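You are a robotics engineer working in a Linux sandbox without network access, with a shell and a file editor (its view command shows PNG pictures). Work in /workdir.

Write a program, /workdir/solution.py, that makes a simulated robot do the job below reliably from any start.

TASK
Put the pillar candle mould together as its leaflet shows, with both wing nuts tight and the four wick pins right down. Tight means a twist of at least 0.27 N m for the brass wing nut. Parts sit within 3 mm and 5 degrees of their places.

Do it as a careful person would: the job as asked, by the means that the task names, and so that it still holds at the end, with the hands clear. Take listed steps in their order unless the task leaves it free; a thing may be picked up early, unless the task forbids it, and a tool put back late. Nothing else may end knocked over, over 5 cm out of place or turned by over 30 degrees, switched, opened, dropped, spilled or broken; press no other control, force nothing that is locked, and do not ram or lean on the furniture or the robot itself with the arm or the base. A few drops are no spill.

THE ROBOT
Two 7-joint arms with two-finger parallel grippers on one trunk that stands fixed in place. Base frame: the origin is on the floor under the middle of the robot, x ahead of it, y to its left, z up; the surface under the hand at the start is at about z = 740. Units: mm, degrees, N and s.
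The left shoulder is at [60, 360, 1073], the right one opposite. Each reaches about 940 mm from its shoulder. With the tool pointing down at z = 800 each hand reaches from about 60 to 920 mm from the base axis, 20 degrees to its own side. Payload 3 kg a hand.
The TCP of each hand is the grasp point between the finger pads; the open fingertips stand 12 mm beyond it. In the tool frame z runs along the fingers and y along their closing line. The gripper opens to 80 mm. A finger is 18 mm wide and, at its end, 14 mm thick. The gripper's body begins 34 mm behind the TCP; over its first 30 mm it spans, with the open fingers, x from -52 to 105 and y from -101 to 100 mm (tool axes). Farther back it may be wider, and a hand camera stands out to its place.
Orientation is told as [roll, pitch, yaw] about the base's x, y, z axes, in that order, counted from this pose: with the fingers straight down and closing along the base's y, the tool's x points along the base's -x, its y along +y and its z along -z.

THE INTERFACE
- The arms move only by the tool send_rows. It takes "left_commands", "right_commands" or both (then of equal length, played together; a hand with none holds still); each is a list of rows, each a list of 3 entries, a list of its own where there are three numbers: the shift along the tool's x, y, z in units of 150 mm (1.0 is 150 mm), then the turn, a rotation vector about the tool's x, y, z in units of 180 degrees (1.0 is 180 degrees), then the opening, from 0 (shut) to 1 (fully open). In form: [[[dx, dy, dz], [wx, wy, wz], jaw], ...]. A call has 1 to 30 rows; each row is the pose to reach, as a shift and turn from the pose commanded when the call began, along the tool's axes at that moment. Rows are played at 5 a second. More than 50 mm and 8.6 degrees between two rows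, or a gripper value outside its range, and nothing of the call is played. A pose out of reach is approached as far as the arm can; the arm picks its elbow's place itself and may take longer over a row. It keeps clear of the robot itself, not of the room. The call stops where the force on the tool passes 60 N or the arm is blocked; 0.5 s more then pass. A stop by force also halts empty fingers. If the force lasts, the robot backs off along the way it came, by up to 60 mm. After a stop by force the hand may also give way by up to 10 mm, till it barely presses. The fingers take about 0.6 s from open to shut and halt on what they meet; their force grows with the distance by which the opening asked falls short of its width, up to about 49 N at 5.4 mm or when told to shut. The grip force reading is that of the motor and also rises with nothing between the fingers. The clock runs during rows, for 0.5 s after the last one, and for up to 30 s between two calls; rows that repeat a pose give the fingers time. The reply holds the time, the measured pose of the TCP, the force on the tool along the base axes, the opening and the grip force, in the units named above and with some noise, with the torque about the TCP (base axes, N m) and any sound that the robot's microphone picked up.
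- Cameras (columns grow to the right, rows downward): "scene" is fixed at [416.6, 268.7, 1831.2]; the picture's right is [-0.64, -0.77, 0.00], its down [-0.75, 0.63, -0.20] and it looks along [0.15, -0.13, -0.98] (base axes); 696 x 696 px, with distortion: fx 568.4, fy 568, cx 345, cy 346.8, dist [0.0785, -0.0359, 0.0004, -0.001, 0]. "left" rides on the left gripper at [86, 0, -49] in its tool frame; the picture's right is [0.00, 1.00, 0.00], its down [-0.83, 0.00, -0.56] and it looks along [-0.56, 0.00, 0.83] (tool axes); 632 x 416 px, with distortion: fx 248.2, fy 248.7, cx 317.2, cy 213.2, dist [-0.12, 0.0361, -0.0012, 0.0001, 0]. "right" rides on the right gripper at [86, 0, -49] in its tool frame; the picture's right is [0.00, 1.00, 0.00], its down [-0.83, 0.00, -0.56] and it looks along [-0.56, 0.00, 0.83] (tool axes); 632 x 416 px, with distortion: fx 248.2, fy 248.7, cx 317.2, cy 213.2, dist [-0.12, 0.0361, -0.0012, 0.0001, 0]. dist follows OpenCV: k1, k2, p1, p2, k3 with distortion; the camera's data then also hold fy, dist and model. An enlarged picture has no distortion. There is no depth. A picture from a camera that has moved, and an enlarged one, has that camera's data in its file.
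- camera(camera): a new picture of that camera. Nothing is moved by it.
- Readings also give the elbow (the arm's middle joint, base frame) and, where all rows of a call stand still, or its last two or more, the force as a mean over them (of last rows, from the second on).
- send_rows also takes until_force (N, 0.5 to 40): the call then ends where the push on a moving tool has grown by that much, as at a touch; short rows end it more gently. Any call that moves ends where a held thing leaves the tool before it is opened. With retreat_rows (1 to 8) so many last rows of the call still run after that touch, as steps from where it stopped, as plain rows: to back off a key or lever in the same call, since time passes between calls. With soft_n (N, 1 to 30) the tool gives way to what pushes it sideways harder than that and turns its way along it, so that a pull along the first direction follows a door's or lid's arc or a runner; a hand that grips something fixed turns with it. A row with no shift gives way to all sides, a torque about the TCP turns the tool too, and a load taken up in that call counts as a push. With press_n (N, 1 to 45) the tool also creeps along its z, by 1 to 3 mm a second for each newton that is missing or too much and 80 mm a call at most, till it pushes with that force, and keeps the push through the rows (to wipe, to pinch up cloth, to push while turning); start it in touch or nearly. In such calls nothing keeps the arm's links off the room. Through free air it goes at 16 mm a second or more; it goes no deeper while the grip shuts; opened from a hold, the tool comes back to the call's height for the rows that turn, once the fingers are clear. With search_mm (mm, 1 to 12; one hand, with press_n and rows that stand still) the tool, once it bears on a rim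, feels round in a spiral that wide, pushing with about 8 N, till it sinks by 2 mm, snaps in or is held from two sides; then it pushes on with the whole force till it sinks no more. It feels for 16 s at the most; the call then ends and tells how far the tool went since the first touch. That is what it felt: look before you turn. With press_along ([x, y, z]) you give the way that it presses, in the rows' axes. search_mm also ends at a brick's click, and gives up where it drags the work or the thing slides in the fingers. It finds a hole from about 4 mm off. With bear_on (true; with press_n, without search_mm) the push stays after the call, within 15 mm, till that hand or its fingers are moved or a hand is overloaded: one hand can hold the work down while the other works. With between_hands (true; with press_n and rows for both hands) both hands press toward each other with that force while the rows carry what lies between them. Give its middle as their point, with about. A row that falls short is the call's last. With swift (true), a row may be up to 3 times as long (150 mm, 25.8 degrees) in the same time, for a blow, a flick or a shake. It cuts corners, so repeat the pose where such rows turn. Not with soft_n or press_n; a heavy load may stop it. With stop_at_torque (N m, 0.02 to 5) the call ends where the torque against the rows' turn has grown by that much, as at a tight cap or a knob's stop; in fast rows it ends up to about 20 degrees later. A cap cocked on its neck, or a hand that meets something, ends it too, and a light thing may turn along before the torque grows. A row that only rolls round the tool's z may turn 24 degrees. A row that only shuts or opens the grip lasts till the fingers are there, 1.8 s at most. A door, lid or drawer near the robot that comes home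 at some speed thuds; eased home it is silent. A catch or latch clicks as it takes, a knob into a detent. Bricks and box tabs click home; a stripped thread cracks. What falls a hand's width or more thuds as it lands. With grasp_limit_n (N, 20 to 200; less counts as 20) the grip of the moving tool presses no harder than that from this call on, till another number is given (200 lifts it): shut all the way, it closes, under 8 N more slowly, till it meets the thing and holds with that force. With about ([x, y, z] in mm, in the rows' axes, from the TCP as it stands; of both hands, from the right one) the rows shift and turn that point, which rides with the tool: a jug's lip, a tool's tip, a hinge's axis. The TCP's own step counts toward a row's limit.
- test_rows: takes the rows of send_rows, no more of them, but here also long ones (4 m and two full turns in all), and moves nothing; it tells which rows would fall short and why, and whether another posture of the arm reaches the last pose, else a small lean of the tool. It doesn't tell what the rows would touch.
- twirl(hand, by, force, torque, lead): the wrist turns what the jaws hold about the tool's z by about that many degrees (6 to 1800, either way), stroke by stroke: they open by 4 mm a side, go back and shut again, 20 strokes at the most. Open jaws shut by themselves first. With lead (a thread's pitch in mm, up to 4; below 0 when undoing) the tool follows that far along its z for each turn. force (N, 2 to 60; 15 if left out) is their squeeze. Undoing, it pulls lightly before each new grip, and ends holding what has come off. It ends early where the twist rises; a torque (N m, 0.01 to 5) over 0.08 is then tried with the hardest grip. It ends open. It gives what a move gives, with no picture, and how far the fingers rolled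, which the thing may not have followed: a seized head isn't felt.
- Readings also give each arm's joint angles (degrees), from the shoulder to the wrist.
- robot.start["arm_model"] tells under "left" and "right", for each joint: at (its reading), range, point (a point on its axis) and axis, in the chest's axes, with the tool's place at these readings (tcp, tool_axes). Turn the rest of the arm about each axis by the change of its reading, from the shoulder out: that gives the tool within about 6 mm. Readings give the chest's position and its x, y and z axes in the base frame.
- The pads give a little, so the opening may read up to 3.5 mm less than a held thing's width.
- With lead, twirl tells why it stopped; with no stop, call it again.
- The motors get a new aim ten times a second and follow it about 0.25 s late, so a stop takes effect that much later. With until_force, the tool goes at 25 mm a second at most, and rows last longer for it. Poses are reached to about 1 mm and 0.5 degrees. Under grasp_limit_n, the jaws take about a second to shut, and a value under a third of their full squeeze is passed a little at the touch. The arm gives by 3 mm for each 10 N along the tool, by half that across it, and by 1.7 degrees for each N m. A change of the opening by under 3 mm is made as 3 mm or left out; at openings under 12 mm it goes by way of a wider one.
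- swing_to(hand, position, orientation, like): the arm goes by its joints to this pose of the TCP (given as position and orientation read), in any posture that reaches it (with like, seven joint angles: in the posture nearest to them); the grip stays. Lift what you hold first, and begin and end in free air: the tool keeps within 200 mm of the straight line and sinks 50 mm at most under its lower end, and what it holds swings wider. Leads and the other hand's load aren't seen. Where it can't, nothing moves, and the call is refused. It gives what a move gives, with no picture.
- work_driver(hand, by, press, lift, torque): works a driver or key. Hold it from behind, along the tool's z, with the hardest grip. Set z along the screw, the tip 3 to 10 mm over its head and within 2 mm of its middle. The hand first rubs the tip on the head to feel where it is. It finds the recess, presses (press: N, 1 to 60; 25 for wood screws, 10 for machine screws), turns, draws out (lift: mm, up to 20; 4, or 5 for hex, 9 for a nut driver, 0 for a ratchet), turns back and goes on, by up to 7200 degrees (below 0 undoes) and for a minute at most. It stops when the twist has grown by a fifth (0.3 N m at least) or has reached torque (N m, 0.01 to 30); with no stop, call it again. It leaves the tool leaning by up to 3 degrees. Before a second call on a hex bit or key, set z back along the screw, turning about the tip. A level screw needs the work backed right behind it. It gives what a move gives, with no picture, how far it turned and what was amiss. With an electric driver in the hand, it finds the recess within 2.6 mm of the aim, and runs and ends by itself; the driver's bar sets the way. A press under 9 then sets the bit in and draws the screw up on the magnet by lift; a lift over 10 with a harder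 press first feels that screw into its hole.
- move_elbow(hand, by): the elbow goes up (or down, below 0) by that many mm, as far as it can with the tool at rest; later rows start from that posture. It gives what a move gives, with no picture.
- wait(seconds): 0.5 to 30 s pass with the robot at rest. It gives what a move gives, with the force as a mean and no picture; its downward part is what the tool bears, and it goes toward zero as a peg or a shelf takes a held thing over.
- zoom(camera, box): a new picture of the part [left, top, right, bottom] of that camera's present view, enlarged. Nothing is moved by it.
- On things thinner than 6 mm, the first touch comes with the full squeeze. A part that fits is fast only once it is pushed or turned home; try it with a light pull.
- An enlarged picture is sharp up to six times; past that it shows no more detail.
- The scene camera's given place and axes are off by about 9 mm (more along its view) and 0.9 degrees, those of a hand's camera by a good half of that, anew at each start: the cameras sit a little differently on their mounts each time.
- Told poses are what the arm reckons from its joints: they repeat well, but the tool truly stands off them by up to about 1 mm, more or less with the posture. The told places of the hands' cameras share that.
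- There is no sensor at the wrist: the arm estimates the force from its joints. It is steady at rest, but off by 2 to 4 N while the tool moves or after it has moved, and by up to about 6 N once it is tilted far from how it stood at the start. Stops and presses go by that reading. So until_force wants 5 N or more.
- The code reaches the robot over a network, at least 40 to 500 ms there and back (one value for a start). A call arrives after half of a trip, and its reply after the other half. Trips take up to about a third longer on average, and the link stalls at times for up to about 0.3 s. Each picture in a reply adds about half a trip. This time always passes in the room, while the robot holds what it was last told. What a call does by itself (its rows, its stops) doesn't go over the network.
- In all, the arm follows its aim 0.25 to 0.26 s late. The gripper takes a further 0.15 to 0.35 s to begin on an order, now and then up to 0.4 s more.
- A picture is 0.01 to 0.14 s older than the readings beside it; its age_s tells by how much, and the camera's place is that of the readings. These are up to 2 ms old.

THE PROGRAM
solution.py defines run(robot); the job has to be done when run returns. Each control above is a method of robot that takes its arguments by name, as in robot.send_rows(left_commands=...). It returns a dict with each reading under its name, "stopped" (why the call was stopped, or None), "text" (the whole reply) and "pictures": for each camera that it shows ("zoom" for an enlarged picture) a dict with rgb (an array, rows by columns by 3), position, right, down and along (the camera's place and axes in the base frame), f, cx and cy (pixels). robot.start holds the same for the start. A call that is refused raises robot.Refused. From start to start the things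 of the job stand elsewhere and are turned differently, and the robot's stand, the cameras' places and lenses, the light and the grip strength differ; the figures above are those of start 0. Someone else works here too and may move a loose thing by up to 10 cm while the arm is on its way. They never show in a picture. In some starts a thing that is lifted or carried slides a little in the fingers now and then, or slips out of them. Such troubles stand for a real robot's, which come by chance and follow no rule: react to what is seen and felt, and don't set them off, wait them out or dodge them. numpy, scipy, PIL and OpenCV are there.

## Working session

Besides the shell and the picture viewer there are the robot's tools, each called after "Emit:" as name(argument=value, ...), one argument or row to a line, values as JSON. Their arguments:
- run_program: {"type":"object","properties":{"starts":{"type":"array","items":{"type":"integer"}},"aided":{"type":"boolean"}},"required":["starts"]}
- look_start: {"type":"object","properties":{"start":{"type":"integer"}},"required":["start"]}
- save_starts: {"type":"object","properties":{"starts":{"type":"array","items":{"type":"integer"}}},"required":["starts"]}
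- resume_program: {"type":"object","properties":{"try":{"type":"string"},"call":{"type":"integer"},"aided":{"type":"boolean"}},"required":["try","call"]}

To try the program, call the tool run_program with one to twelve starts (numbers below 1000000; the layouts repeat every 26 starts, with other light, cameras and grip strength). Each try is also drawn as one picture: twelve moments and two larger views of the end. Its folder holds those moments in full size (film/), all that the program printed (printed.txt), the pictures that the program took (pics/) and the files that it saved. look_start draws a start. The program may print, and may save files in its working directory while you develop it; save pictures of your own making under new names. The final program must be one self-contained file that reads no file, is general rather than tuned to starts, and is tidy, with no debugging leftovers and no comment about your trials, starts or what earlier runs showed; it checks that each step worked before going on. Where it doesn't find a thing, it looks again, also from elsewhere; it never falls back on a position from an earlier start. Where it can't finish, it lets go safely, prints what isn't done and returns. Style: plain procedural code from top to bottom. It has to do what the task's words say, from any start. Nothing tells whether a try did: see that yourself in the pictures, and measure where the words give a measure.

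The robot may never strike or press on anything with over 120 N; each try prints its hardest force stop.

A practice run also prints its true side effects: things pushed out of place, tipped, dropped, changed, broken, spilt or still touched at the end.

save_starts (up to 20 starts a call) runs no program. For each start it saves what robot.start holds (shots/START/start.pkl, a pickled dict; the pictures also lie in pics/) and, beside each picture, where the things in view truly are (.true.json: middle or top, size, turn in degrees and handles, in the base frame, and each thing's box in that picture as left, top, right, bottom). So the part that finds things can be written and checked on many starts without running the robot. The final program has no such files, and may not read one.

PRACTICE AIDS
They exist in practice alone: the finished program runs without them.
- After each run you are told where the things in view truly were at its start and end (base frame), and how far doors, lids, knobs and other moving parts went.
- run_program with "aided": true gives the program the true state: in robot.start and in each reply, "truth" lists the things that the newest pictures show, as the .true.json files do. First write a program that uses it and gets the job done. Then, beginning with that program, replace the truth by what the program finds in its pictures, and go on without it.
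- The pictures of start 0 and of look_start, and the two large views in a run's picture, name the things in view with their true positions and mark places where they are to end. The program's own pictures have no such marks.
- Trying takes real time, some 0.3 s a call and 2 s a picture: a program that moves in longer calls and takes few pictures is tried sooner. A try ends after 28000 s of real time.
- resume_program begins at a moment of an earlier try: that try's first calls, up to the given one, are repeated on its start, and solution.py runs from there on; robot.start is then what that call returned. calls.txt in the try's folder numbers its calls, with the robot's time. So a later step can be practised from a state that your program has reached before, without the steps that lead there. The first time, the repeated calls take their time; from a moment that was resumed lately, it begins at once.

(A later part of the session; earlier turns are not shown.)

```bash
cd /workdir/dev; cat p7_build.py p8_main.py
```

```text
# ---------------------------------------------------------------- putting parts in their places

def occupant(kind, seat):
    return next((part for part in S.parts if part.kind == kind and part.seat == seat), None)


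def host_of(kind, seat):
    """The part that receives this one; None where the stand does."""
    return occupant(HOST.get(kind), 0 if HOST.get(kind) == "plate" else seat)


def home(kind, seat):
    """Where a part's foot belongs: centred on what receives it."""
    host, centre = host_of(kind, seat), carry(S.stand, (seat, 0, 0))
    if host and kind != "nut":
        centre = carry(host.pose, (seat * (kind == "guide"), 0, 0))
    return vec(*centre[:2], S.table + HOME[kind])


def sits_at(part, place, short):
    off = part.pose[0] - place
    return length(off - np.clip(off[2], 0, short) * UP) < 2.8 and lean(part.pose) < 4


def seen_in_place(part, views=None, short=0.0):
    """Whether a part is seen in its place in the mould, or at most that much short of it."""
    place, nut = home(part.kind, part.seat), part.kind == "nut"
    guess = upright(place + np.clip(part.pose[0][2] - place[2], 0, short) * UP, heading((part.pose if nut else S.stand)[1][:, 0]))
    spread = (0.7, 0.7, 2, 0.3, 0.3, 10) if nut else (1.5, 1.5, 0.3 + short / 4, 0.7, 0.7, 1)
    for angle in range(0, 180 if nut else 1, 20):
        part.pose = chain(guess, upright((0, 0, 0), angle))
        views = views or [look(part.hand, extent(part), 15)]
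        if sight(part, views, spread, 3 + short / 3, needed=0.6 if nut else 0.5):
            return sits_at(part, place, short)
    return False


def shift_mould(pose):
    for part in S.parts:
        if part.seat is not None:
            part.pose = chain(pose, chain(inverse(S.stand), part.pose))
    S.stand = pose


def look_at_mould():
    """Pictures of the mould from both its long sides. Notes where it stands now."""
    views, across = [], heading(S.stand[1][:, 0]) + vec(-90, 90)
    S.jaw["left"] = 80
    for yaw in sorted(across, key=lambda angle: abs(angle - S.att["left"][0])):
        travel("left", S.stand[0] + 190 * UP, (yaw, 0, 0))
        views.append(look("left", carry(S.stand, block((-150, 150), (-40, 40), (0, ROD_TOP))), 10))
    for reach in (12, 0):
        pose, quality, _ = fit(views, SHAPES["stand"], S.stand, (4, 4, 0.05, 0.02, 0.02, 2), reach, rods(S.stand) + silhouettes())
        if quality < 0.45:
            raise Trouble("the stand is not where it was")
        shift_mould(pose)
    return views


def best_seating(part, seat):
    """The best way to hold a part in its place, or None if this grip does not allow any."""
    kind, hand, place = part.kind, part.hand, home(part.kind, seat)
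    choices = {"plate": heading(S.stand[1][:, 0]) + vec(-90, 90), "nut": [bearing(hand, place) + 70]}
    ways = [carrying(part, place + {"plate": 5, "pin": 21}.get(kind, 1) * UP, yaw) for yaw in choices.get(kind, yaws(hand, place, 6))]
    if abs(ways[0][1][1]) > (57 if kind in ("plate", "pin") else 23) or hand == "right" and kind not in ("plate", "pin"):
        return None
    if kind == "pin" and length(part.held[0]) < 95:  # held by its shaft
        return None
    return cheapest([(hand, *way, 0) for way in ways], WIDTH[kind] + 11)


def in_the_way(part):
    """A loose part that can be taken and that keeps the hand from this one, or None."""
    for other in loose("plug") + loose("tube") + loose("guide"):
        if other is not part and length(other.pose[0] - part.pose[0]) < 220:
            pose, other.pose = other.pose, upright((0, 0, 0))
            grip, other.pose = best_grip(part), pose
            if grip and best_grip(other):
                return other
    return None


def fetch(part, seat):
    """Takes a part up so that it can go into its place, by way of a better spot if need be. Returns the yaw for it."""
    for _ in range(8):
        moved = part if best_grip(part) else in_the_way(part) or part
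        grip = best_grip(moved)
        if not grip:
            draw_in(moved)
        elif pick(moved, grip):
            seating = moved is part and best_seating(part, seat)
            if seating:
                return seating.attitude[0]
            set_down(moved)
    raise Trouble("no grip on the " + part.kind + " suits its place")


def stand_nuts_up():
    """Stands lying nuts up on free spots while the mould is still too low to be in the way."""
    for nut in loose("nut"):
        grip = lean(nut.pose) > 45 and best_grip(nut)
        if grip and grip.cost < 50 and pick(nut, grip):
            set_down(nut)


def start_thread(nut, place, yaw):
    """Gives a held nut its first turn on the rod and pulls lightly. Returns whether the thread has taken."""
    for angle in (60, 120, 180, 240):
        go("left", *carrying(nut, place - (0.5 + THREAD_PITCH * angle / 360) * UP, yaw - angle), rest=0)
    pause()
    low = reading("left", "position")
    go("left", low + 2.5 * UP, rest=3)
    print("PULL", reading("left", "position") - low, reading("left", "contact_force"))
    rise = reading("left", "position")[2] - low[2]
    go("left", low)
    return rise < 1.3


def arm_error(part, seat, view):
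    """How far off its known place the mould appears from the arm's present posture."""
    host = host_of(part.kind, seat)
    shape, pose = (visible_shape(host), host.pose) if host else (SHAPES["stand"], S.stand)
    blockers = [piece for piece in rods(S.stand) + silhouettes(host) if piece[:, 2].max() > pose[0][2] + 12]
    seen, quality, _ = fit([view], shape, pose, (0.3, 0.3, 0.01, 0.01, 0.01, 0.01), 0, blockers)
    print("ARM", seen[0] - pose[0], quality)
    return (seen[0] - pose[0]) * (quality > 0.6 and length(seen[0] - pose[0]) < 2)


def insert(part, seat, yaw):
    """Lowers a held part into its place, feeling for it, and lets go."""
    kind, hand, place = part.kind, part.hand, home(part.kind, seat)
    short = LATER.get(kind, 0)
    position, attitude = carrying(part, place, yaw)
    travel(hand, position + (ENTRY[kind] + 12) * UP, attitude)
    for offset in ((0, 0), (0, 0), (1, 0), (-1, 0), (0, 1), (0, -1), (2.4, 0), (-2.4, 0), (0, 2), (0, -2)):
        view = check_load(part)
        if not view:
            raise Trouble("the " + kind + " is not made out in the fingers")
        if kind == "plate":
            yaw += wrap(heading(S.stand[1][:, 0]) - heading(frame(carrying(part, place, yaw)[1]) @ part.held[1][:, 0]), 180)
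        target = place + arm_error(part, seat, view) + turn("z", yaw)[:, :2] @ offset
        position, attitude = carrying(part, target, yaw)
        go(hand, position + (ENTRY[kind] + 4) * UP, attitude)
        move(hand, position + (short - 5) * UP, step=5 if kind == "pin" else 2.5, until_force=14 if kind == "plate" else 8)
        rest = reading(hand, "position")[2] - position[2]
        print("REST", kind, rest - short, reading(hand, "contact_force"))
        if not gripped(part, hand):
            raise Trouble("the " + part.kind + " left the fingers")
        if rest < short + HIGHEST.get(kind, 3) and (kind != "nut" or start_thread(part, target + short * UP, yaw)):
            part.seat = seat
            return let_go(part)
        go(hand, position + (ENTRY[kind] + 8) * UP, step=10)
    raise Trouble("the " + kind + " does not go into its place")


def twist_borne(hand):
    """Lets go of a nut and returns the twist that it bore. Each move shifts the reading, so the arm stays still."""
    readings = []
    for _ in range(2):
        pause()
        readings.append(reading(hand, "torque")[2])
    set_jaws(hand, NUT_OPENING + 8)
    pause()
    print("TWIST", min(readings) - reading(hand, "torque")[2], np.array(readings), tool_attitude(hand)[0])
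    return min(readings) - reading(hand, "torque")[2]


def twist_home(hand, end):
    """Pushes a nut round by its wings, at most to that yaw, while the other hand leans on the plate.

    Returns whether the nut has come tight.
    """
    other, above = OTHER[hand], S.at[OTHER[hand]]
    top = vec(*above[:2], S.table + HOME["nut"] + TIP)
    if not move(other, top - 10 * UP, step=3, until_force=10) or S.at[other][2] > top[2] + 8:
        raise Trouble("the plate is not felt in its place")
    go(other, top - 6 * UP, step=3)
    idle, twist, tight = reading(hand, "torque")[2], 0, False
    for _ in range(50):
        if twist < TIGHT / 2:
            move(hand, None, (end, 0, 0), swing=5, rest=0, stop_at_torque=TIGHT_ENOUGH)
        move(hand, None, (S.att[hand][0] - 1.3, 0, 0), rest=0)
        twist = reading(hand, "torque")[2] - idle
        print("TW", np.array([twist]), tool_attitude(hand)[0].round(1), reading(hand, "opening"))
        tight = twist > TIGHT and twist_borne(hand) > TIGHT_ENOUGH
        if tight or S.att[hand][0] < end + 1:
            break
        S.jaw[hand] = NUT_OPENING
    go(other, above)
    return tight


def screw_down(nut, hand, gap=None):
    """Turns a nut half a turn at a time, with the fingers beside its wings: to that gap over the plate, or else tight."""
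    place, heights = home("nut", nut.seat), np.zeros(0)
    end = bearing(hand, place) - (150 if hand == "left" else 75)
    nut.hand, S.jaw[hand] = hand, NUT_OPENING
    go_round(hand, vec(*place[:2], nut.pose[0][2] + 40), (end, 0, 0))
    for _ in range(20 if gap else 7):
        if not seen_in_place(nut, None, LATER["nut"]):
            raise Trouble("the nut is not seen on its rod")
        heights, wings = np.r_[heights[-3:], nut.pose[0][2] - place[2]], heading(nut.pose[1][:, 0])
        to_go = (heights.mean() - gap) / THREAD_PITCH * 360 if gap else np.inf
        print("NUT", nut.pose[0] - place, wings, heights.mean())
        if to_go < 60:
            return
        touch, foot = end + 40 + (wings - WING_PLAY - end - 40) % 180, place + heights.mean() * UP
        go(hand, None, (touch + 24, 0, 0), swing=23)
        raise_elbow(hand)
        go(hand, foot + 17 * UP, step=5, until_force=10)
        if gap:
            move(hand, None, (max(end, touch - to_go), 0, 0), swing=23, stop_at_torque=0.45)
        tight = not gap and twist_home(hand, end)
        yaw = S.att[hand][0]
        if move(hand, None, (yaw + 8, 0, 0), rest=0):  # the arm may take this for losing a load, and stop once
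            go(hand, None, (yaw + 8, 0, 0), rest=0)
        heights -= THREAD_PITCH * (touch - yaw) / 360
        nut.pose = upright(place + heights.mean() * UP, yaw + WING_PLAY)
        go(hand, foot + 40 * UP)
        if tight:
            return
    raise Trouble("the nut does not go down")


def stand_by(hand, along):
    """Takes a hand over its own half of the plate, so far from the middle, with its camera away from the other hand."""
    S.jaw[hand] = 30
    yaw = heading(S.stand[1][:, 0]) + 180 * (hand == "right")
    go_round(hand, carry(S.stand, (-along * SIDE[hand], 0, HOME["nut"] + 45)), (yaw, 0, 0))


def tighten_nuts():
    """Tightens the nuts by turns, each with the hand on its side while the other hand holds the mould."""
    for hand in SIDE:
        stand_by(hand, RODS[-1])
    for hand in ("right", "left") * 2:
        stand_by(OTHER[hand], SEATS[-1])
        screw_down(occupant("nut", -RODS[-1] * SIDE[hand]), hand)
        stand_by(hand, RODS[-1])
        stand_by(OTHER[hand], RODS[-1])
    S.tight = True
    look_at_mould()


def press_down(part):
    """Presses a tube or a pin home with the finger tips, and feels how high it stands."""
    opening, height = (0, PIN_LENGTH) if part.kind == "pin" else (28, TUBE_HEIGHT)
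    top = home(part.kind, part.seat) + (height + TIP) * UP
    way = cheapest([(hand, top, (yaw, 0, 0), 9 * (hand != part.hand)) for hand in SIDE for yaw in yaws(hand, top)], opening, part)
    if not way:
        raise Trouble("there is no room to press the " + part.kind + " down")
    part.hand, S.jaw[way.hand] = way.hand, opening
    travel(way.hand, top + 45 * UP, way.attitude)
    set_jaws(way.hand, opening)
    go(way.hand, top + (LATER.get(part.kind, 0) + 12) * UP)
    for force in (10, 25, 40):
        touched = move(way.hand, top - (5 + force / 2.5) * UP, step=2.5, until_force=force)
        rest = reading(way.hand, "position")[2] - top[2]
        print("PRESS", rest, reading(way.hand, "contact_force"), S.reply.get("sound"))
        go(way.hand, top + (max(rest, 0) + 3) * UP)
        if rest < 0.8:
            break
    S.jaw[way.hand] = opening + 35
    go(way.hand, top + 45 * UP)
    if not touched or abs(rest) > 2.5:
        raise Trouble("the " + part.kind + " does not go right down")


def fit_part(kind, seat):
    """Fills one place of the mould and checks it."""
    part = occupant(kind, seat)
    views = look_at_mould() if part and kind not in LATER else None
    if not part:
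        part = min(loose(kind), key=lambda candidate: getattr(best_grip(candidate), "cost", np.inf))
        insert(part, seat, fetch(part, seat))
    if kind == "nut":  # a nut that bears on the plate alone would lever it off the other rod
        park("right")
        screw_down(part, "left", 1.4)
        S.tight = False
    if kind in ("tube", "pin"):
        press_down(part)
    if not seen_in_place(part, views):
        raise Trouble("the " + kind + " is not seen in its place")
    part.done = part.sure = True


# ---------------------------------------------------------------- after a setback

def clear_hand(hand):
    """Puts down what a hand holds, opens it and lifts it."""
    pause()
    resync(hand)
    part = load_of(hand)
    if part:
        part.pose = chain(tool_pose(hand), part.held)
        if gripped(part, hand):
            try:
                return set_down(part)
            except Trouble as trouble:
                print("While putting down:", trouble)
                if gripped(part, hand):
                    move(hand, vec(*S.at[hand][:2], S.table + 8), until_force=8)
        part.held = None
    set_jaws(hand, min(reading(hand, "opening") + 8, 80))
    go(hand, vec(*S.at[hand][:2], max(S.at[hand][2], S.table + 170)), step=20)


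def audit():
    """Checks the stand and the uppermost parts of the mould. Those that are not in place count as loose again."""
    try:
        views = look_at_mould()
    except Trouble:
        kind, top = ("plate", HOME["nut"]) if occupant("plate", 0) else ("stand", STAND_TOP)
        place, axes = find_bar(overview(), kind, top)[1]
        shift_mould((vec(*place[:2], S.table), axes))
        views = look_at_mould()
    for part in [part for part in S.parts if part.seat is not None]:
        hosts = [host_of(other.kind, other.seat) for other in S.parts if other.seat is not None]
        if any(host is part for host in hosts) or part.kind == "tube" and occupant("plate", 0):
            continue
        part.sure = seen_in_place(part, views, 0 if part.done else LATER.get(part.kind, 0))
        if not part.sure:
            print("A", part.kind, "is not in its place.")
            part.seat, part.done = None, False


def overview(shift=(0, 0, 0)):
    S.jaw["left"] = 80
    travel("left", *LOOKOUTS[0])
    return look_round(shift)


def audit_loose_parts():
    """Doubts the loose parts that are no longer seen where they were."""
    views = overview()
    for kind in ("plug", "tube", "nut", "guide"):
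        places = [xy for _, xy in spot(views, kind)]
        for part in loose(kind):
            part.sure &= any(length(xy - middle_of(part)[:2]) < 10 for xy in places)
    holder = find_holder(views)[1]
    if length(holder[0] - S.holder[0]) > 15:
        for pin in [pin for pin in loose("pin") if in_holder(pin.pose)]:
            pin.pose, pin.sure = chain(holder, chain(inverse(S.holder), pin.pose)), False
        S.holder = holder


def changed(kind, view, before):
    """Where a picture differs from the first one from that lookout, or where a part of this kind lay then."""
    tone, near = np.log(view.soft + 12), np.ones((5, 5))
    tone -= np.median(tone - before, axis=(0, 1))
    excess = np.maximum(tone - cv2.dilate(before, near), cv2.erode(before, near) - tone).max(2)
    alike = [carry(pose, solid) for other, pose in S.laid_out if other == kind for solid in solids_of(kind)]
    return np.maximum(cv2.dilate(ramp(excess, 0.1, 0.2), near), cover(view, alike, 4))


def strays(part, views, compare):
    """The places that look like a lost part, the likeliest first. With compare, only where something has changed."""
    if part.kind == "plate":
        return [find_bar(views, "plate", top)[1][0] + 4 * UP for top in (PLATE_ON_REST, HOME["nut"])]
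    colours = [colouring(part, view) * (changed(part.kind, view, before) if compare else 1)
               for view, before in zip(views, S.first_tones)]
    points = block(np.arange(200, 1000, 4), np.arange(-400, 700, 4), S.table + np.arange(8, 130, 8))
    points = points[abs(carry(inverse(S.bench), points)[:, 1] - S.bench_width / 2 + 90) < S.bench_width / 2 + 100]
    scores = patches(part.kind, views, colours, points) * (1 - length(points - part.pose[0]) / 1500)
    scores *= 1 - (points[:, 2] - S.table) / 600
    places = [vec(*xy, S.table + TUBE_HEIGHT / 2) for score, xy in spot(views, "tube")
              if part.kind == "tube" and score > 0.3 and not taken(part, xy)]
    while scores.max() > 0.12 and len(places) < 6:
        places.append(points[scores.argmax()])
        print("STRAY", places[-1], scores.max())
        scores[length((points - places[-1]) * (1, 1, 0.4)) < 50] = 0
    return places


def search(part):
    """Looks for a part under where it was last, then all over the table from several places."""
    place, tried = middle_of(part), []
    if not in_holder(part.pose):
        around, radius = obstacles(part), PATCH[part.kind]
        while place[2] > S.table + radius and gaps(place[None], around).min() > radius / 2:
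            place[2] -= 1
    if examine(part, place):
        return
    for shift in SHIFTS:
        places = strays(part, overview(shift), not any(shift))
        fresh = [place for place in places if all(length(place - old) > 30 for old in tried)][:3]
        tried += fresh
        if any(examine(part, place) for place in fresh):
            return
    raise Trouble("a " + part.kind + " is nowhere to be seen")


def locate(part):
    """Finds a part whose pose is in doubt, and notes if it has come to lie in a place of the mould."""
    search(part)
    part.sure = True
    for kind, seat in open_places():
        if kind == part.kind == open_places()[0][0] and not occupant(kind, seat) and sits_at(part, home(kind, seat), LATER.get(kind, 0)):
            part.seat = seat


def open_places():
    return [(kind, seat) for kind, seats in PLACES.items() for seat in seats if not getattr(occupant(kind, seat), "done", False)]


def assemble():
    """Fills the places in the leaflet's order, and looks everything over after a setback and at the end."""
    doubt, mishaps = False, 0
    while S.setbacks < 8 and mishaps < 25:
        try:
            if doubt or not open_places():
                for hand in SIDE:
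                    clear_hand(hand)
                audit()
                if not open_places():
                    return
                audit_loose_parts()
            for part in S.parts:
                if not part.sure:
                    locate(part)
            kind, seat = open_places()[0]
            if kind == "tube":
                stand_nuts_up()
            if kind == "guide" and not S.tight:
                tighten_nuts()
            fit_part(kind, seat)
            doubt, S.setbacks = False, 0
        except (Trouble, S.robot.Refused) as trouble:
            print("Setback:", trouble)
            doubt, mishaps, S.setbacks = True, mishaps + 1, S.setbacks + 1


def run(robot):
    begin(robot)
    try:
        survey()
        assemble()
        for hand in SIDE:
            clear_hand(hand)
            park(hand)
    except (Trouble, robot.Refused) as trouble:
        print("Stopped:", trouble)
    missing = [kind for kind, _ in open_places()] + ["tightening the nuts"] * (not S.tight)
    print("Not done: " + ", ".join(missing) if missing else "The mould is put together.")
```

```bash
cd /workdir/dev; cat p1_core.py p4_plan.py
```

```text
"""Puts the pillar candle mould together: plugs, tubes, top plate, wing nuts, pin guides, wick pins.

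Lengths are in mm and angles in degrees. A pose is a pair (position, rotation matrix) in the base
frame. The tool's attitude is (yaw, tilt, roll): a positive tilt lifts the hand's camera.
"""
from types import SimpleNamespace

import cv2
import numpy as np
from scipy.optimize import least_squares
from scipy.spatial.transform import Rotation

S = SimpleNamespace()  # what is known of the robot and the table

UP = np.array([0.0, 0.0, 1.0])
SHOULDER = {"left": np.array([60.0, 360.0, 1073.0]), "right": np.array([60.0, -360.0, 1073.0])}
FULL_STRETCH = 716.0  # from shoulder to wrist
SIDE = {"left": 1, "right": -1}
OTHER = {"left": "right", "right": "left"}
PARK = {"left": np.array([380.0, 520.0, 1100.0]), "right": np.array([380.0, -520.0, 1100.0])}

SEATS = (-81.0, -27.0, 27.0, 81.0)  # along the stand, from its middle
RODS = (-128.0, 128.0)
HOLES = (-63.0, -21.0, 21.0, 63.0)  # along the pin holder
STAND_TOP, ROD_TOP, PLATE_ON_REST = 16.0, 113.0, 20.0  # above the table
TUBE_HEIGHT, PLATE_THICK = 70.0, 8.0
PIN_LENGTH, PIN_IN_HOLDER, HOLDER_TOP = 116.0, 5.0, 40.0
THREAD_PITCH = 1.25
NUT_OPENING, WING_PLAY = 26.0, 48.0  # fingers set squarely beside the wings of a nut turn so far before they touch
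TIGHT, TIGHT_ENOUGH = 0.6, 0.42  # N m: the aim, and the least twist that a nut has to bear at rest
TIP = 12.0  # from the TCP to the finger tips
GRIP_HEIGHT = {"plug": 18.5, "tube": 58.0, "plate": 13.0, "nut": 15.0, "guide": 19.5, "pin": 114.0}  # TCP over foot
WIDTH = {"plug": 46.0, "tube": 43.0, "plate": 28.0, "nut": 39.0, "guide": 37.5, "pin": 13.0}  # where they are gripped
FALLS_UPRIGHT = {"plug": 48, "tube": 12, "plate": 15, "nut": 36, "guide": 48, "pin": 0}  # let go with less lean than this, a part stands up
LOOKS_NEARER = {"plug": 1.1, "plate": 1.7}  # to the camera, by so much, when held
KEYED = ("plate", "nut")  # these are gripped along their own x
PLACES = {"plug": SEATS, "tube": SEATS, "plate": (0.0,), "nut": RODS, "guide": SEATS, "pin": SEATS}  # the leaflet's order
HOME = {"plug": 12.0, "tube": 25.0, "plate": 95.0, "nut": 103.0, "guide": 97.4, "pin": 13.0}  # foot over table, in place
ENTRY = {"plug": 4.0, "tube": 9.0, "plate": 18.0, "nut": 10.0, "guide": 6.0, "pin": 99.4}  # how far each part goes in
LATER = {"nut": 8.5, "pin": 22.0}  # these are let go so far short, then screwed or pressed home
HIGHEST = {"plug": 1.0, "tube": 5.0}  # a part that stops higher over its place, or else 3 mm, stands on a rim
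HOST = {"tube": "plug", "nut": "plate", "guide": "plate", "pin": "guide"}
PATCH = {"plug": 21.0, "tube": 24.0, "plate": 10.0, "nut": 11.0, "guide": 17.0, "pin": 7.0}  # radius of its colour
SEEN_AT = {"plug": 10.0, "tube": TUBE_HEIGHT, "nut": 9.0, "guide": 13.0, "pin": 113.0}  # heights of their tell-tales


class Trouble(Exception):
    """A step went wrong; the message says how."""


# ---------------------------------------------------------------- geometry

def vec(*values):
    return np.array(values, float)


def turn(axes, angles):
    return Rotation.from_euler(axes, angles, degrees=True).as_matrix()


def wrap(angle, period=360):
    return (angle + period / 2) % period - period / 2


def heading(direction):
    return np.degrees(np.arctan2(direction[1], direction[0]))


def length(v):
    return np.linalg.norm(v, axis=-1)


def frame(attitude):
    return turn("z", attitude[0]) @ np.diag([-1.0, 1.0, -1.0]) @ turn("YX", attitude[1:])


def carry(pose, points):
    return np.asarray(points, float) @ pose[1].T + pose[0]


def chain(first, second):
    return carry(first, second[0]), first[1] @ second[1]


def inverse(pose):
    return -pose[0] @ pose[1], pose[1].T


def upright(position, yaw=0.0):
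    return np.array(position, float), turn("z", yaw)


def lean(pose):
    return np.degrees(np.arccos(np.clip(pose[1][2, 2], -1, 1)))


def ring(radius, z, x=0.0):
    a = np.radians(np.arange(0, 360, 6))
    return np.column_stack([x + radius * np.cos(a), radius * np.sin(a), np.full(len(a), z)])


def drum(radius, low, high, x=0.0):
    return np.vstack([ring(radius, low, x), ring(radius, high, x)])


def block(xs, ys, zs):
    return np.array([(x, y, z) for x in xs for y in ys for z in zs], float)


def wing(side):
    rim = [(7.3, 1.4), (13.9, 4.1), (19.8, 14.0), (17.7, 20.7), (12.1, 19.7), (7.5, 11.7)]
    return np.array([(side * x, y, z) for x, z in rim for y in (-1.8, 1.8)])


def shape_of(solids, marks=(), shades=None):
    """Convex solids, convex marks on their top or bottom, and whether each mark is lighter (1) or darker (-1) inside."""
    return SimpleNamespace(solids=list(solids), marks=list(marks), shades=list(shades or [0] * len(marks)))


SHAPES = {  # each has its origin under its middle
    "plug": shape_of([drum(23, 1, 13), np.vstack([drum(18.7, 13, 19.5), ring(16.4, 22)])],
                     [ring(16.2, 22), ring(2.3, 0)]),
    "tube": shape_of([drum(21.8, 0, 70)], [ring(21.8, 70), ring(19.1, 69.2), ring(19.1, 0.8)], [1, -1, 0]),
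    "guide": shape_of([drum(19.1, 6, 15.1), drum(14.5, 1, 6)],
                      [ring(19.1, 15.1), ring(11.9, 14.5), ring(6, 15.1), ring(11.9, 0.5), ring(2.4, 0)]),
    "pin": shape_of([np.vstack([drum(6.85, 101, 114.3), drum(5.8, 99.4, PIN_LENGTH)]), drum(1.85, 3, 99)]),
    "nut": shape_of([drum(7.9, 0, 11), wing(1), wing(-1)]),
    "plate": shape_of([], [block((-142, 142), (-26, 26), (PLATE_THICK,))]
                      + [ring(15.5, PLATE_THICK, x) for x in SEATS]),
    "stand": shape_of([], [block((-147.8, 147.8), (-36.8, 36.8), (STAND_TOP,))]
                      + [ring(3, ROD_TOP, x) for x in RODS] + [ring(24.5, STAND_TOP, x) for x in SEATS]),
    "leaflet": shape_of([], [np.array([(x, *edge) for x in (-212.0, 212.0) for edge in ((0, 4), (145, 260))])]),
}


# ---------------------------------------------------------------- moving the arms

def reading(hand, name):
    return np.array(S.reply[hand + "_" + name], float)


def tool_pose(hand):
    return reading(hand, "position"), turn("xyz", reading(hand, "orientation")) @ frame((0, 0, 0))


def bearing(hand, position):
    return heading(position - SHOULDER[hand])


def tool_attitude(hand):
    """The measured attitude, with the yaw unwrapped as the wrist joint has it."""
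    position, axes = tool_pose(hand)
    rough = bearing(hand, position) + SIDE[hand] * reading(hand, "joint angles")[6]
    yaw = rough + wrap(heading(-axes[:, 0]) - rough)
    tilt, roll, _ = Rotation.from_matrix(frame((yaw, 0, 0)).T @ axes).as_euler("YXZ", degrees=True)
    return vec(yaw, tilt, roll)


def resync(hand):
    S.at[hand], S.att[hand] = reading(hand, "position"), tool_attitude(hand)


def send(hand, rows, **options):
    S.reply = S.robot.send_rows(**{hand + "_commands": rows}, **options)
    return S.reply["stopped"]


def row(shift, rotation, opening):
    return [(np.asarray(shift) / 150).tolist(), (np.asarray(rotation) / 180).tolist(), float(opening) / 80]


def move(hand, position=None, attitude=None, step=45.0, swing=8.0, rest=1, **options):
    """Goes straight to a pose. Returns why the arm stopped early, or None."""
    goal = S.at[hand] if position is None else np.array(position, float)
    end = S.att[hand] if attitude is None else np.array(attitude, float)
    while True:
        start, begin = S.at[hand], S.att[hand]
        axes = frame(begin)
        count = int(max(1, np.ceil(length(goal - start) / step), np.ceil(length(end - begin) / swing)))
        rows = []
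        for k in range(1, min(count, 20) + 1):
            S.at[hand], S.att[hand] = start + (goal - start) * k / count, begin + (end - begin) * k / count
            rotation = Rotation.from_matrix(axes.T @ frame(S.att[hand])).as_rotvec(degrees=True)
            rows.append(row((S.at[hand] - start) @ axes, rotation, S.jaw[hand]))
        stopped = send(hand, rows + rows[-1:] * rest, **options)
        off, askew = reading(hand, "position") - S.at[hand], tool_attitude(hand) - S.att[hand]
        free = reading(hand, "contact_force")[2] < 5
        if stopped or free and (length(off) > 2.5 or length(askew) > 1.5):
            resync(hand)
        elif free:
            S.at[hand], S.att[hand] = S.at[hand] + 0.4 * off, S.att[hand] + 0.4 * askew
        if not stopped and length(off) > 12:
            stopped = "fell short"
        if stopped or count <= 20:
            return stopped


def set_jaws(hand, opening, **options):
    S.jaw[hand] = opening
    send(hand, [row((0, 0, 0), (0, 0, 0), opening)] * 3, **options)
    return float(reading(hand, "opening"))


def pause(seconds=0.5):
    S.reply = S.robot.wait(seconds=seconds)


# ---------------------------------------------------------------- pictures

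def camera_pose(picture):
    axes = np.column_stack([picture["right"], picture["down"], picture["along"]])
    return np.array(picture["position"], float), Rotation.from_matrix(axes).as_matrix()


def nudged(pose, change):
    return chain(pose, (change[:3], Rotation.from_rotvec(change[3:], degrees=True).as_matrix()))


def project(view, points, eye=None):
    x, y, z = carry(inverse(eye or view.eye), np.atleast_2d(points)).T
    x, y = x / np.maximum(z, 5), y / np.maximum(z, 5)
    k1, k2, p1, p2, k3 = view.lens.get("dist", np.zeros(5))
    r2 = np.minimum(x * x + y * y, 9)
    gain = 1 + r2 * (k1 + r2 * (k2 + r2 * k3))
    u = x * gain + 2 * p1 * x * y + p2 * (r2 + 2 * x * x)
    v = y * gain + 2 * p2 * x * y + p1 * (r2 + 2 * y * y)
    lens = view.lens
    return np.column_stack([lens["f"] * u + lens["cx"], lens.get("fy", lens["f"]) * v + lens["cy"]])


def fingers(opening):
    pieces = [block((-22, 22), np.linspace(-100, 100, 9), (-36, -60))]
    for side in (-1, 1):
        def across(*offsets):
            return [side * (opening / 2 + offset) for offset in offsets]
        pieces.append(block((-9, 9), across(0, 14), (-6, TIP)))
        pieces.append(np.vstack([block((-9, 9), across(7, 14), (-6,)), block((-11, 11), across(8, 26), (-25, -35))]))
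    return pieces


def cover(view, pieces, grow):
    """The mask of the pixels that these convex pieces cover, grown by some pixels."""
    mask = np.zeros(view.rgb.shape[:2], np.uint8)
    for piece in pieces:
        cv2.fillConvexPoly(mask, cv2.convexHull(np.int32(project(view, piece).clip(-5000, 5000).round())), 1)
    kernel = np.ones((2 * abs(grow) + 1,) * 2, np.uint8)
    return (cv2.dilate if grow > 0 else cv2.erode)(mask, kernel) > 0


def look(hand, points=None, margin=0.0):
    """A picture from a hand's camera, enlarged to the points and a margin round them if given."""
    if points is None:
        picture = S.robot.camera(camera=hand)["pictures"][hand]
    else:
        eye = nudged(chain(tool_pose(hand), S.mount[hand]), S.mount_error[hand])
        pixels = project(SimpleNamespace(eye=eye, lens=S.lens[hand]), points)
        size = vec(*S.lens[hand]["rgb"].shape[1::-1])
        scale = S.lens[hand]["f"] / length(np.atleast_2d(points) - eye[0]).min()
        low, high = (pixels.min(0) - margin * scale).clip(0, size), (pixels.max(0) + margin * scale).clip(0, size)
        half = size / 2 * np.clip(max(*(high - low) / size, scale / 4.5), 0.2, 0.98)
        middle = ((low + high) / 2).clip(half, size - half)
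        box = [int(round(v)) for v in np.r_[middle - half, middle + half]]
        picture = S.robot.zoom(camera=hand, box=box)["pictures"]["zoom"]
    told = camera_pose(picture)
    view = SimpleNamespace(hand=hand, lens=picture, rgb=picture["rgb"], told=told,
                           eye=nudged(told, S.mount_error[hand]), tool=chain(told, inverse(S.mount[hand])))
    view.soft = cv2.GaussianBlur(np.float32(view.rgb), (0, 0), 0.8)
    own = [carry(view.tool, piece) for piece in fingers(reading(hand, "opening"))]
    view.hidden = cover(view, own, int(picture["f"] / (90 if hand in S.calibrated else 25)))
    return view


def aim(hand, target, distance, attitude):
    """Where the tool has to be for its camera to face the target from that distance."""
    eye, axes = S.mount[hand]
    return target - frame(attitude) @ (eye + distance * (axes[:, 2] - 0.1 * axes[:, 1]))


def begin(robot):
    S.robot, S.reply, S.table = robot, robot.start, 740.0
    S.at, S.att, S.jaw, S.lens, S.mount, S.mount_error, S.wood = ({} for _ in range(7))
    S.calibrated, S.parts, S.scenery, S.tight = set(), [], [], False
    S.setbacks, S.dice = 0, np.random.default_rng(0)  # after setbacks other ways get a chance
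    for hand in SIDE:
        resync(hand)
        S.jaw[hand] = 80.0
        S.lens[hand] = robot.start["pictures"][hand]
        S.mount[hand] = chain(inverse(tool_pose(hand)), camera_pose(S.lens[hand]))
        S.mount_error[hand] = np.zeros(6)


# ---------------------------------------------------------------- keeping clear of things

def shell(xs, ys, zs):
    """Points all over the faces of a box."""
    ticks = [np.linspace(low, high, int(abs(high - low) / 12) + 2) for low, high in (xs, ys, zs)]
    points = block(*ticks)
    return points[sum(np.isin(points[:, k], ticks[k][[0, -1]]) for k in range(3)) > 0]


HAND = np.vstack([shell((-22, 22), (-101, 101), (-34, -90)), shell((-52, -22), (-18, 18), (-44, -82)),
                  shell((78, 110), (-14, 14), (-47, -82)), shell((-20, 20), (45, 88), (-105, -135)),
                  *(shell((x, x + 12), (-12, 12), (-102 + x / 4, -110 + x / 4)) for x in (30, 45, 60)),
                  *(ring(45, z)[::3] for z in range(-100, -240, -20))])


def wrist_place(hand, position, axes):
    """Where the arm's wrist joint lies when the tool stands like this."""
    top = position - 207 * axes[:, 2]
    outward = top - SHOULDER[hand]
    outward -= outward.dot(axes[:, 2]) * axes[:, 2]
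    return top - 88 * outward / length(outward)


def stretch(hand, position, attitude):
    return length(wrist_place(hand, position, frame(attitude)) - SHOULDER[hand])


def in_reach(hand, position, attitude):
    """Whether the arm takes this pose with its elbow up and its wrist joints clear of their ends."""
    axes = frame(attitude)
    arm = wrist_place(hand, position, axes) - SHOULDER[hand]
    span, twist = length(arm), SIDE[hand] * (attitude[0] - bearing(hand, position))
    if not (270 < span < FULL_STRETCH and -192 < twist < (45 if attitude[1] < -20 else 105)):
        return False
    forearm = 12 + np.degrees(np.arccos((47600 + span ** 2) / (786 * span)) - np.arcsin(arm[2] / span))
    outward, sideways = np.degrees(np.arcsin(axes[:, 2] @ turn("z", heading(arm))[:, :2]))
    return outward < 10 or 90 - forearm - outward > abs(sideways) / 2 - 22


def yaws(hand, position, step=10):
    """The yaws that the wrist can take at this place."""
    return bearing(hand, position) + SIDE[hand] * np.arange(-195, 106, step)


def hull_points(hand, position, attitude, opening, load=None):
    """Points on the outside of the hand, the lower arm and the load."""
    axes = frame(attitude)
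    wrist = wrist_place(hand, position, axes)
    inward = (SHOULDER[hand] - wrist) / length(SHOULDER[hand] - wrist)
    level = np.cross(inward, UP) / length(inward[:2])
    underside = ring(62, 0)[:31:2] @ np.array([level, np.cross(inward, level), inward])
    arm = [wrist + reach * inward + underside for reach in range(-50, 200, 14)]
    carried = [carry(load.held, solid[::3]) for solid in solids_of(load.kind)] if load else []
    return np.vstack([carry((position, axes), np.vstack([HAND, *fingers(opening)[1:], *carried]))] + arm)


def solids_of(kind):
    return SHAPES[kind].solids or [shell((-142, 142), (-26, 26), (0, PLATE_THICK))]


def slab(pose, half, top, middle=(0, 0), slope=0.0, radius=0.0):
    """An obstacle that is solid all the way down, with its top this high above the pose."""
    x, y, _ = carry(pose, [*middle, 0])
    yaw = np.radians(heading(pose[1][:, 0]))
    return [x, y, np.cos(yaw), np.sin(yaw), *half, radius, pose[0][2] + top, slope]


def column(points):
    middle = (points[:, :2].min(0) + points[:, :2].max(0)) / 2
    return slab(upright([*middle, 0]), (0, 0), points[:, 2].max(), radius=length(points[:, :2] - middle).max())


def obstacles(but=None):
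    found = S.scenery + [slab(S.stand, (148, 37), STAND_TOP), slab(S.holder, (90, 27), HOLDER_TOP)]
    found += [slab(S.plate_rest, (95, 38), -7)] + [slab(S.plate_rest, (22, 38), 0, (x, 0)) for x in (-73, 73)]
    found += [slab(S.stand, (0, 0), ROD_TOP, (x, 0), radius=4) for x in RODS]
    for part in S.parts:
        if part is not but and part.held is None:
            if part.kind == "plate":
                found.append(slab(part.pose, (142, 26), PLATE_THICK))
            else:
                found += [column(carry(part.pose, solid)) for solid in solids_of(part.kind)]
    return np.array(found)


def gaps(points, around):
    """How far these points stay from each obstacle nearby."""
    near = length(around[:, :2] - points[0, :2]) < 420 + around[:, 4:6].max(1)
    x, y, cos, sin, half_u, half_v, radius, top, slope = np.float32(around[near]).T[:, :, None]
    px, py, pz = np.float32(points).T
    u, v = (px - x) * cos + (py - y) * sin, (py - y) * cos - (px - x) * sin
    a, b = abs(u) - half_u, abs(v) - half_v
    beside = np.hypot(a.clip(0), b.clip(0)) + np.maximum(a, b).clip(None, 0) - radius
    above = (pz - top - slope * v.clip(-half_v, half_v)) / np.hypot(1, slope)
    return np.maximum(beside, above).min(1)


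def swept(points, shift):
    return np.vstack([points + share * shift for share in np.linspace(0, 1, 4)])


def cheapest(options, opening, but=None, sweep=None):
    """The best of some options (hand, position, attitude, cost), counting crowding; None if all hit something."""
    around, best = obstacles(but), None
    options = [(*way, cost + abs(way[2][0] - S.att[way[0]][0]) / 180 + S.dice.uniform(0, 5 * S.setbacks))
               for *way, cost in options]
    for hand, position, attitude, cost in sorted(options, key=lambda option: option[3]):
        if best and cost >= best.cost:
            break
        if in_reach(hand, position, attitude):
            points = hull_points(hand, position, attitude, opening)
            gap = gaps(points if sweep is None else swept(points, sweep), around)
            cost += ((16 - gap).clip(0) ** 2).sum() / 16 + max(stretch(hand, position, attitude) - FULL_STRETCH + 12, 0)
            if gap.min() > 0.5 and points[:, 2].min() > S.table + 0.5 and not (best and cost >= best.cost):
                best = SimpleNamespace(hand=hand, position=position, attitude=vec(*attitude), cost=cost, gap=gap.min())
    return best


def load_of(hand):
    return next((part for part in S.parts if part.held is not None and part.hand == hand), None)


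def route(hand, position, attitude):
    """Way points up, across and down to a pose, high enough for the hand and its load to pass over all."""
    def drawn_in(place):
        outward = (place - SHOULDER[hand]) * (1, 1, 0)
        return place - outward * max(1 - 770 / length(outward), 0)
    start, begin, around = S.at[hand], S.att[hand], obstacles()
    level = [(start, begin), (position, attitude)]
    if length(attitude - begin) > 15:
        level[1:1] = (drawn_in(start), begin), (drawn_in(position), attitude)
        if max(length(begin[1:]), length(attitude[1:])) > 20 and abs(attitude[0] - begin[0]) > 20:
            level[2:2] = (drawn_in(start), begin * (1, 0, 0)), (drawn_in(position), attitude * (1, 0, 0))
    steps = [(a + share * (b - a), p + share * (q - p)) for (a, p), (b, q) in zip(level, level[1:])
             for share in np.linspace(0, 1, int(2 + length(b - a) / 15 + length(q - p) / 8))]
    floor = vec(-np.inf, -np.inf, min(max(start[2], position[2]), S.table + 200))
    for place, turned in steps:
        while gaps(hull_points(hand, np.maximum(place, floor), turned, S.jaw[hand], load_of(hand)), around).min() < 18:
            floor += 10 * UP
    return [(np.maximum(place, floor), turned) for place, turned in level] + [(position, attitude)]


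def raise_elbow(hand):
    """Brings the elbow back up if it has wandered to one side."""
    sideways = (reading(hand, "elbow") - SHOULDER[hand]) @ turn("z", bearing(hand, S.at[hand]))[:, 1]
    if abs(sideways) > 140 and abs(S.att[hand][1]) < 12:
        S.reply = S.robot.move_elbow(hand=hand, by=150)
        resync(hand)


def unwind(hand):
    """Takes an arm that is wound up or overstretched into free air, and swings it back to its usual posture."""
    for place, turned in route(hand, vec(540, 380 * SIDE[hand], 1080), np.zeros(3)):
        move(hand, place, turned)
    S.reply = S.robot.swing_to(hand=hand, position=place.tolist(), orientation=[0, 0, 0], like=[0, 0, 0, 118, 0, 62, 0])
    resync(hand)


def go_round(hand, position, attitude):
    """Goes to a pose by a way that is clear of the things. It feels its way down into a narrow place."""
    shoulder, elbow = reading(hand, "joint angles")[2:4]
    if (abs(shoulder) > 80 or elbow < 24) and not load_of(hand):
        unwind(hand)
    way = route(hand, vec(*position), vec(*attitude))
    if way[0][0][2] > S.at[hand][2] + 1:
        go(hand, *way[0], step=25)
    if not load_of(hand):
        raise_elbow(hand)
    narrow = gaps(hull_points(hand, *way[-1], S.jaw[hand], load_of(hand)), obstacles()).min() < 8
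    for (last, before), (place, turned) in zip(way, way[1:]):
        if length(place - last) + length(turned - before) > 0.01:
            go(hand, place, turned, **({"until_force": 15} if narrow and place is way[-1][0] else {}))


def park(hand):
    if length(S.at[hand] - PARK[hand]) > 20:
        go_round(hand, PARK[hand], (0, 0, 0))


def travel(hand, position, attitude):
    """Goes to a pose by a clear way, with the other arm parked."""
    park(OTHER[hand])
    go_round(hand, position, attitude)


def vantages(hand, target):
    """Two poses from which a hand's camera sees a place from different sides."""
    around, options = obstacles(), []
    for distance in (170, 240, 320, 420):
        for attitude in ((yaw, tilt, 0) for yaw in yaws(hand, target, 30) for tilt in (0, 15)):
            position = aim(hand, target, distance, attitude)
            eye = carry((position, frame(attitude)), S.mount[hand][0])
            screened = (gaps(np.linspace(target, eye, 30)[6:], around) < 8).any()
            options.append((hand, position, attitude, distance / 20 + 20 * screened))
    first = cheapest(options, 80)
    if not first:
        return []
    apart = [min(length((frame(option[2]) - frame(first.attitude)) @ S.mount[hand][1][:, 2]), 0.75) for option in options]
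    return first, cheapest([(*way, cost - 25 * angle) for (*way, cost), angle in zip(options, apart)], 80)
```

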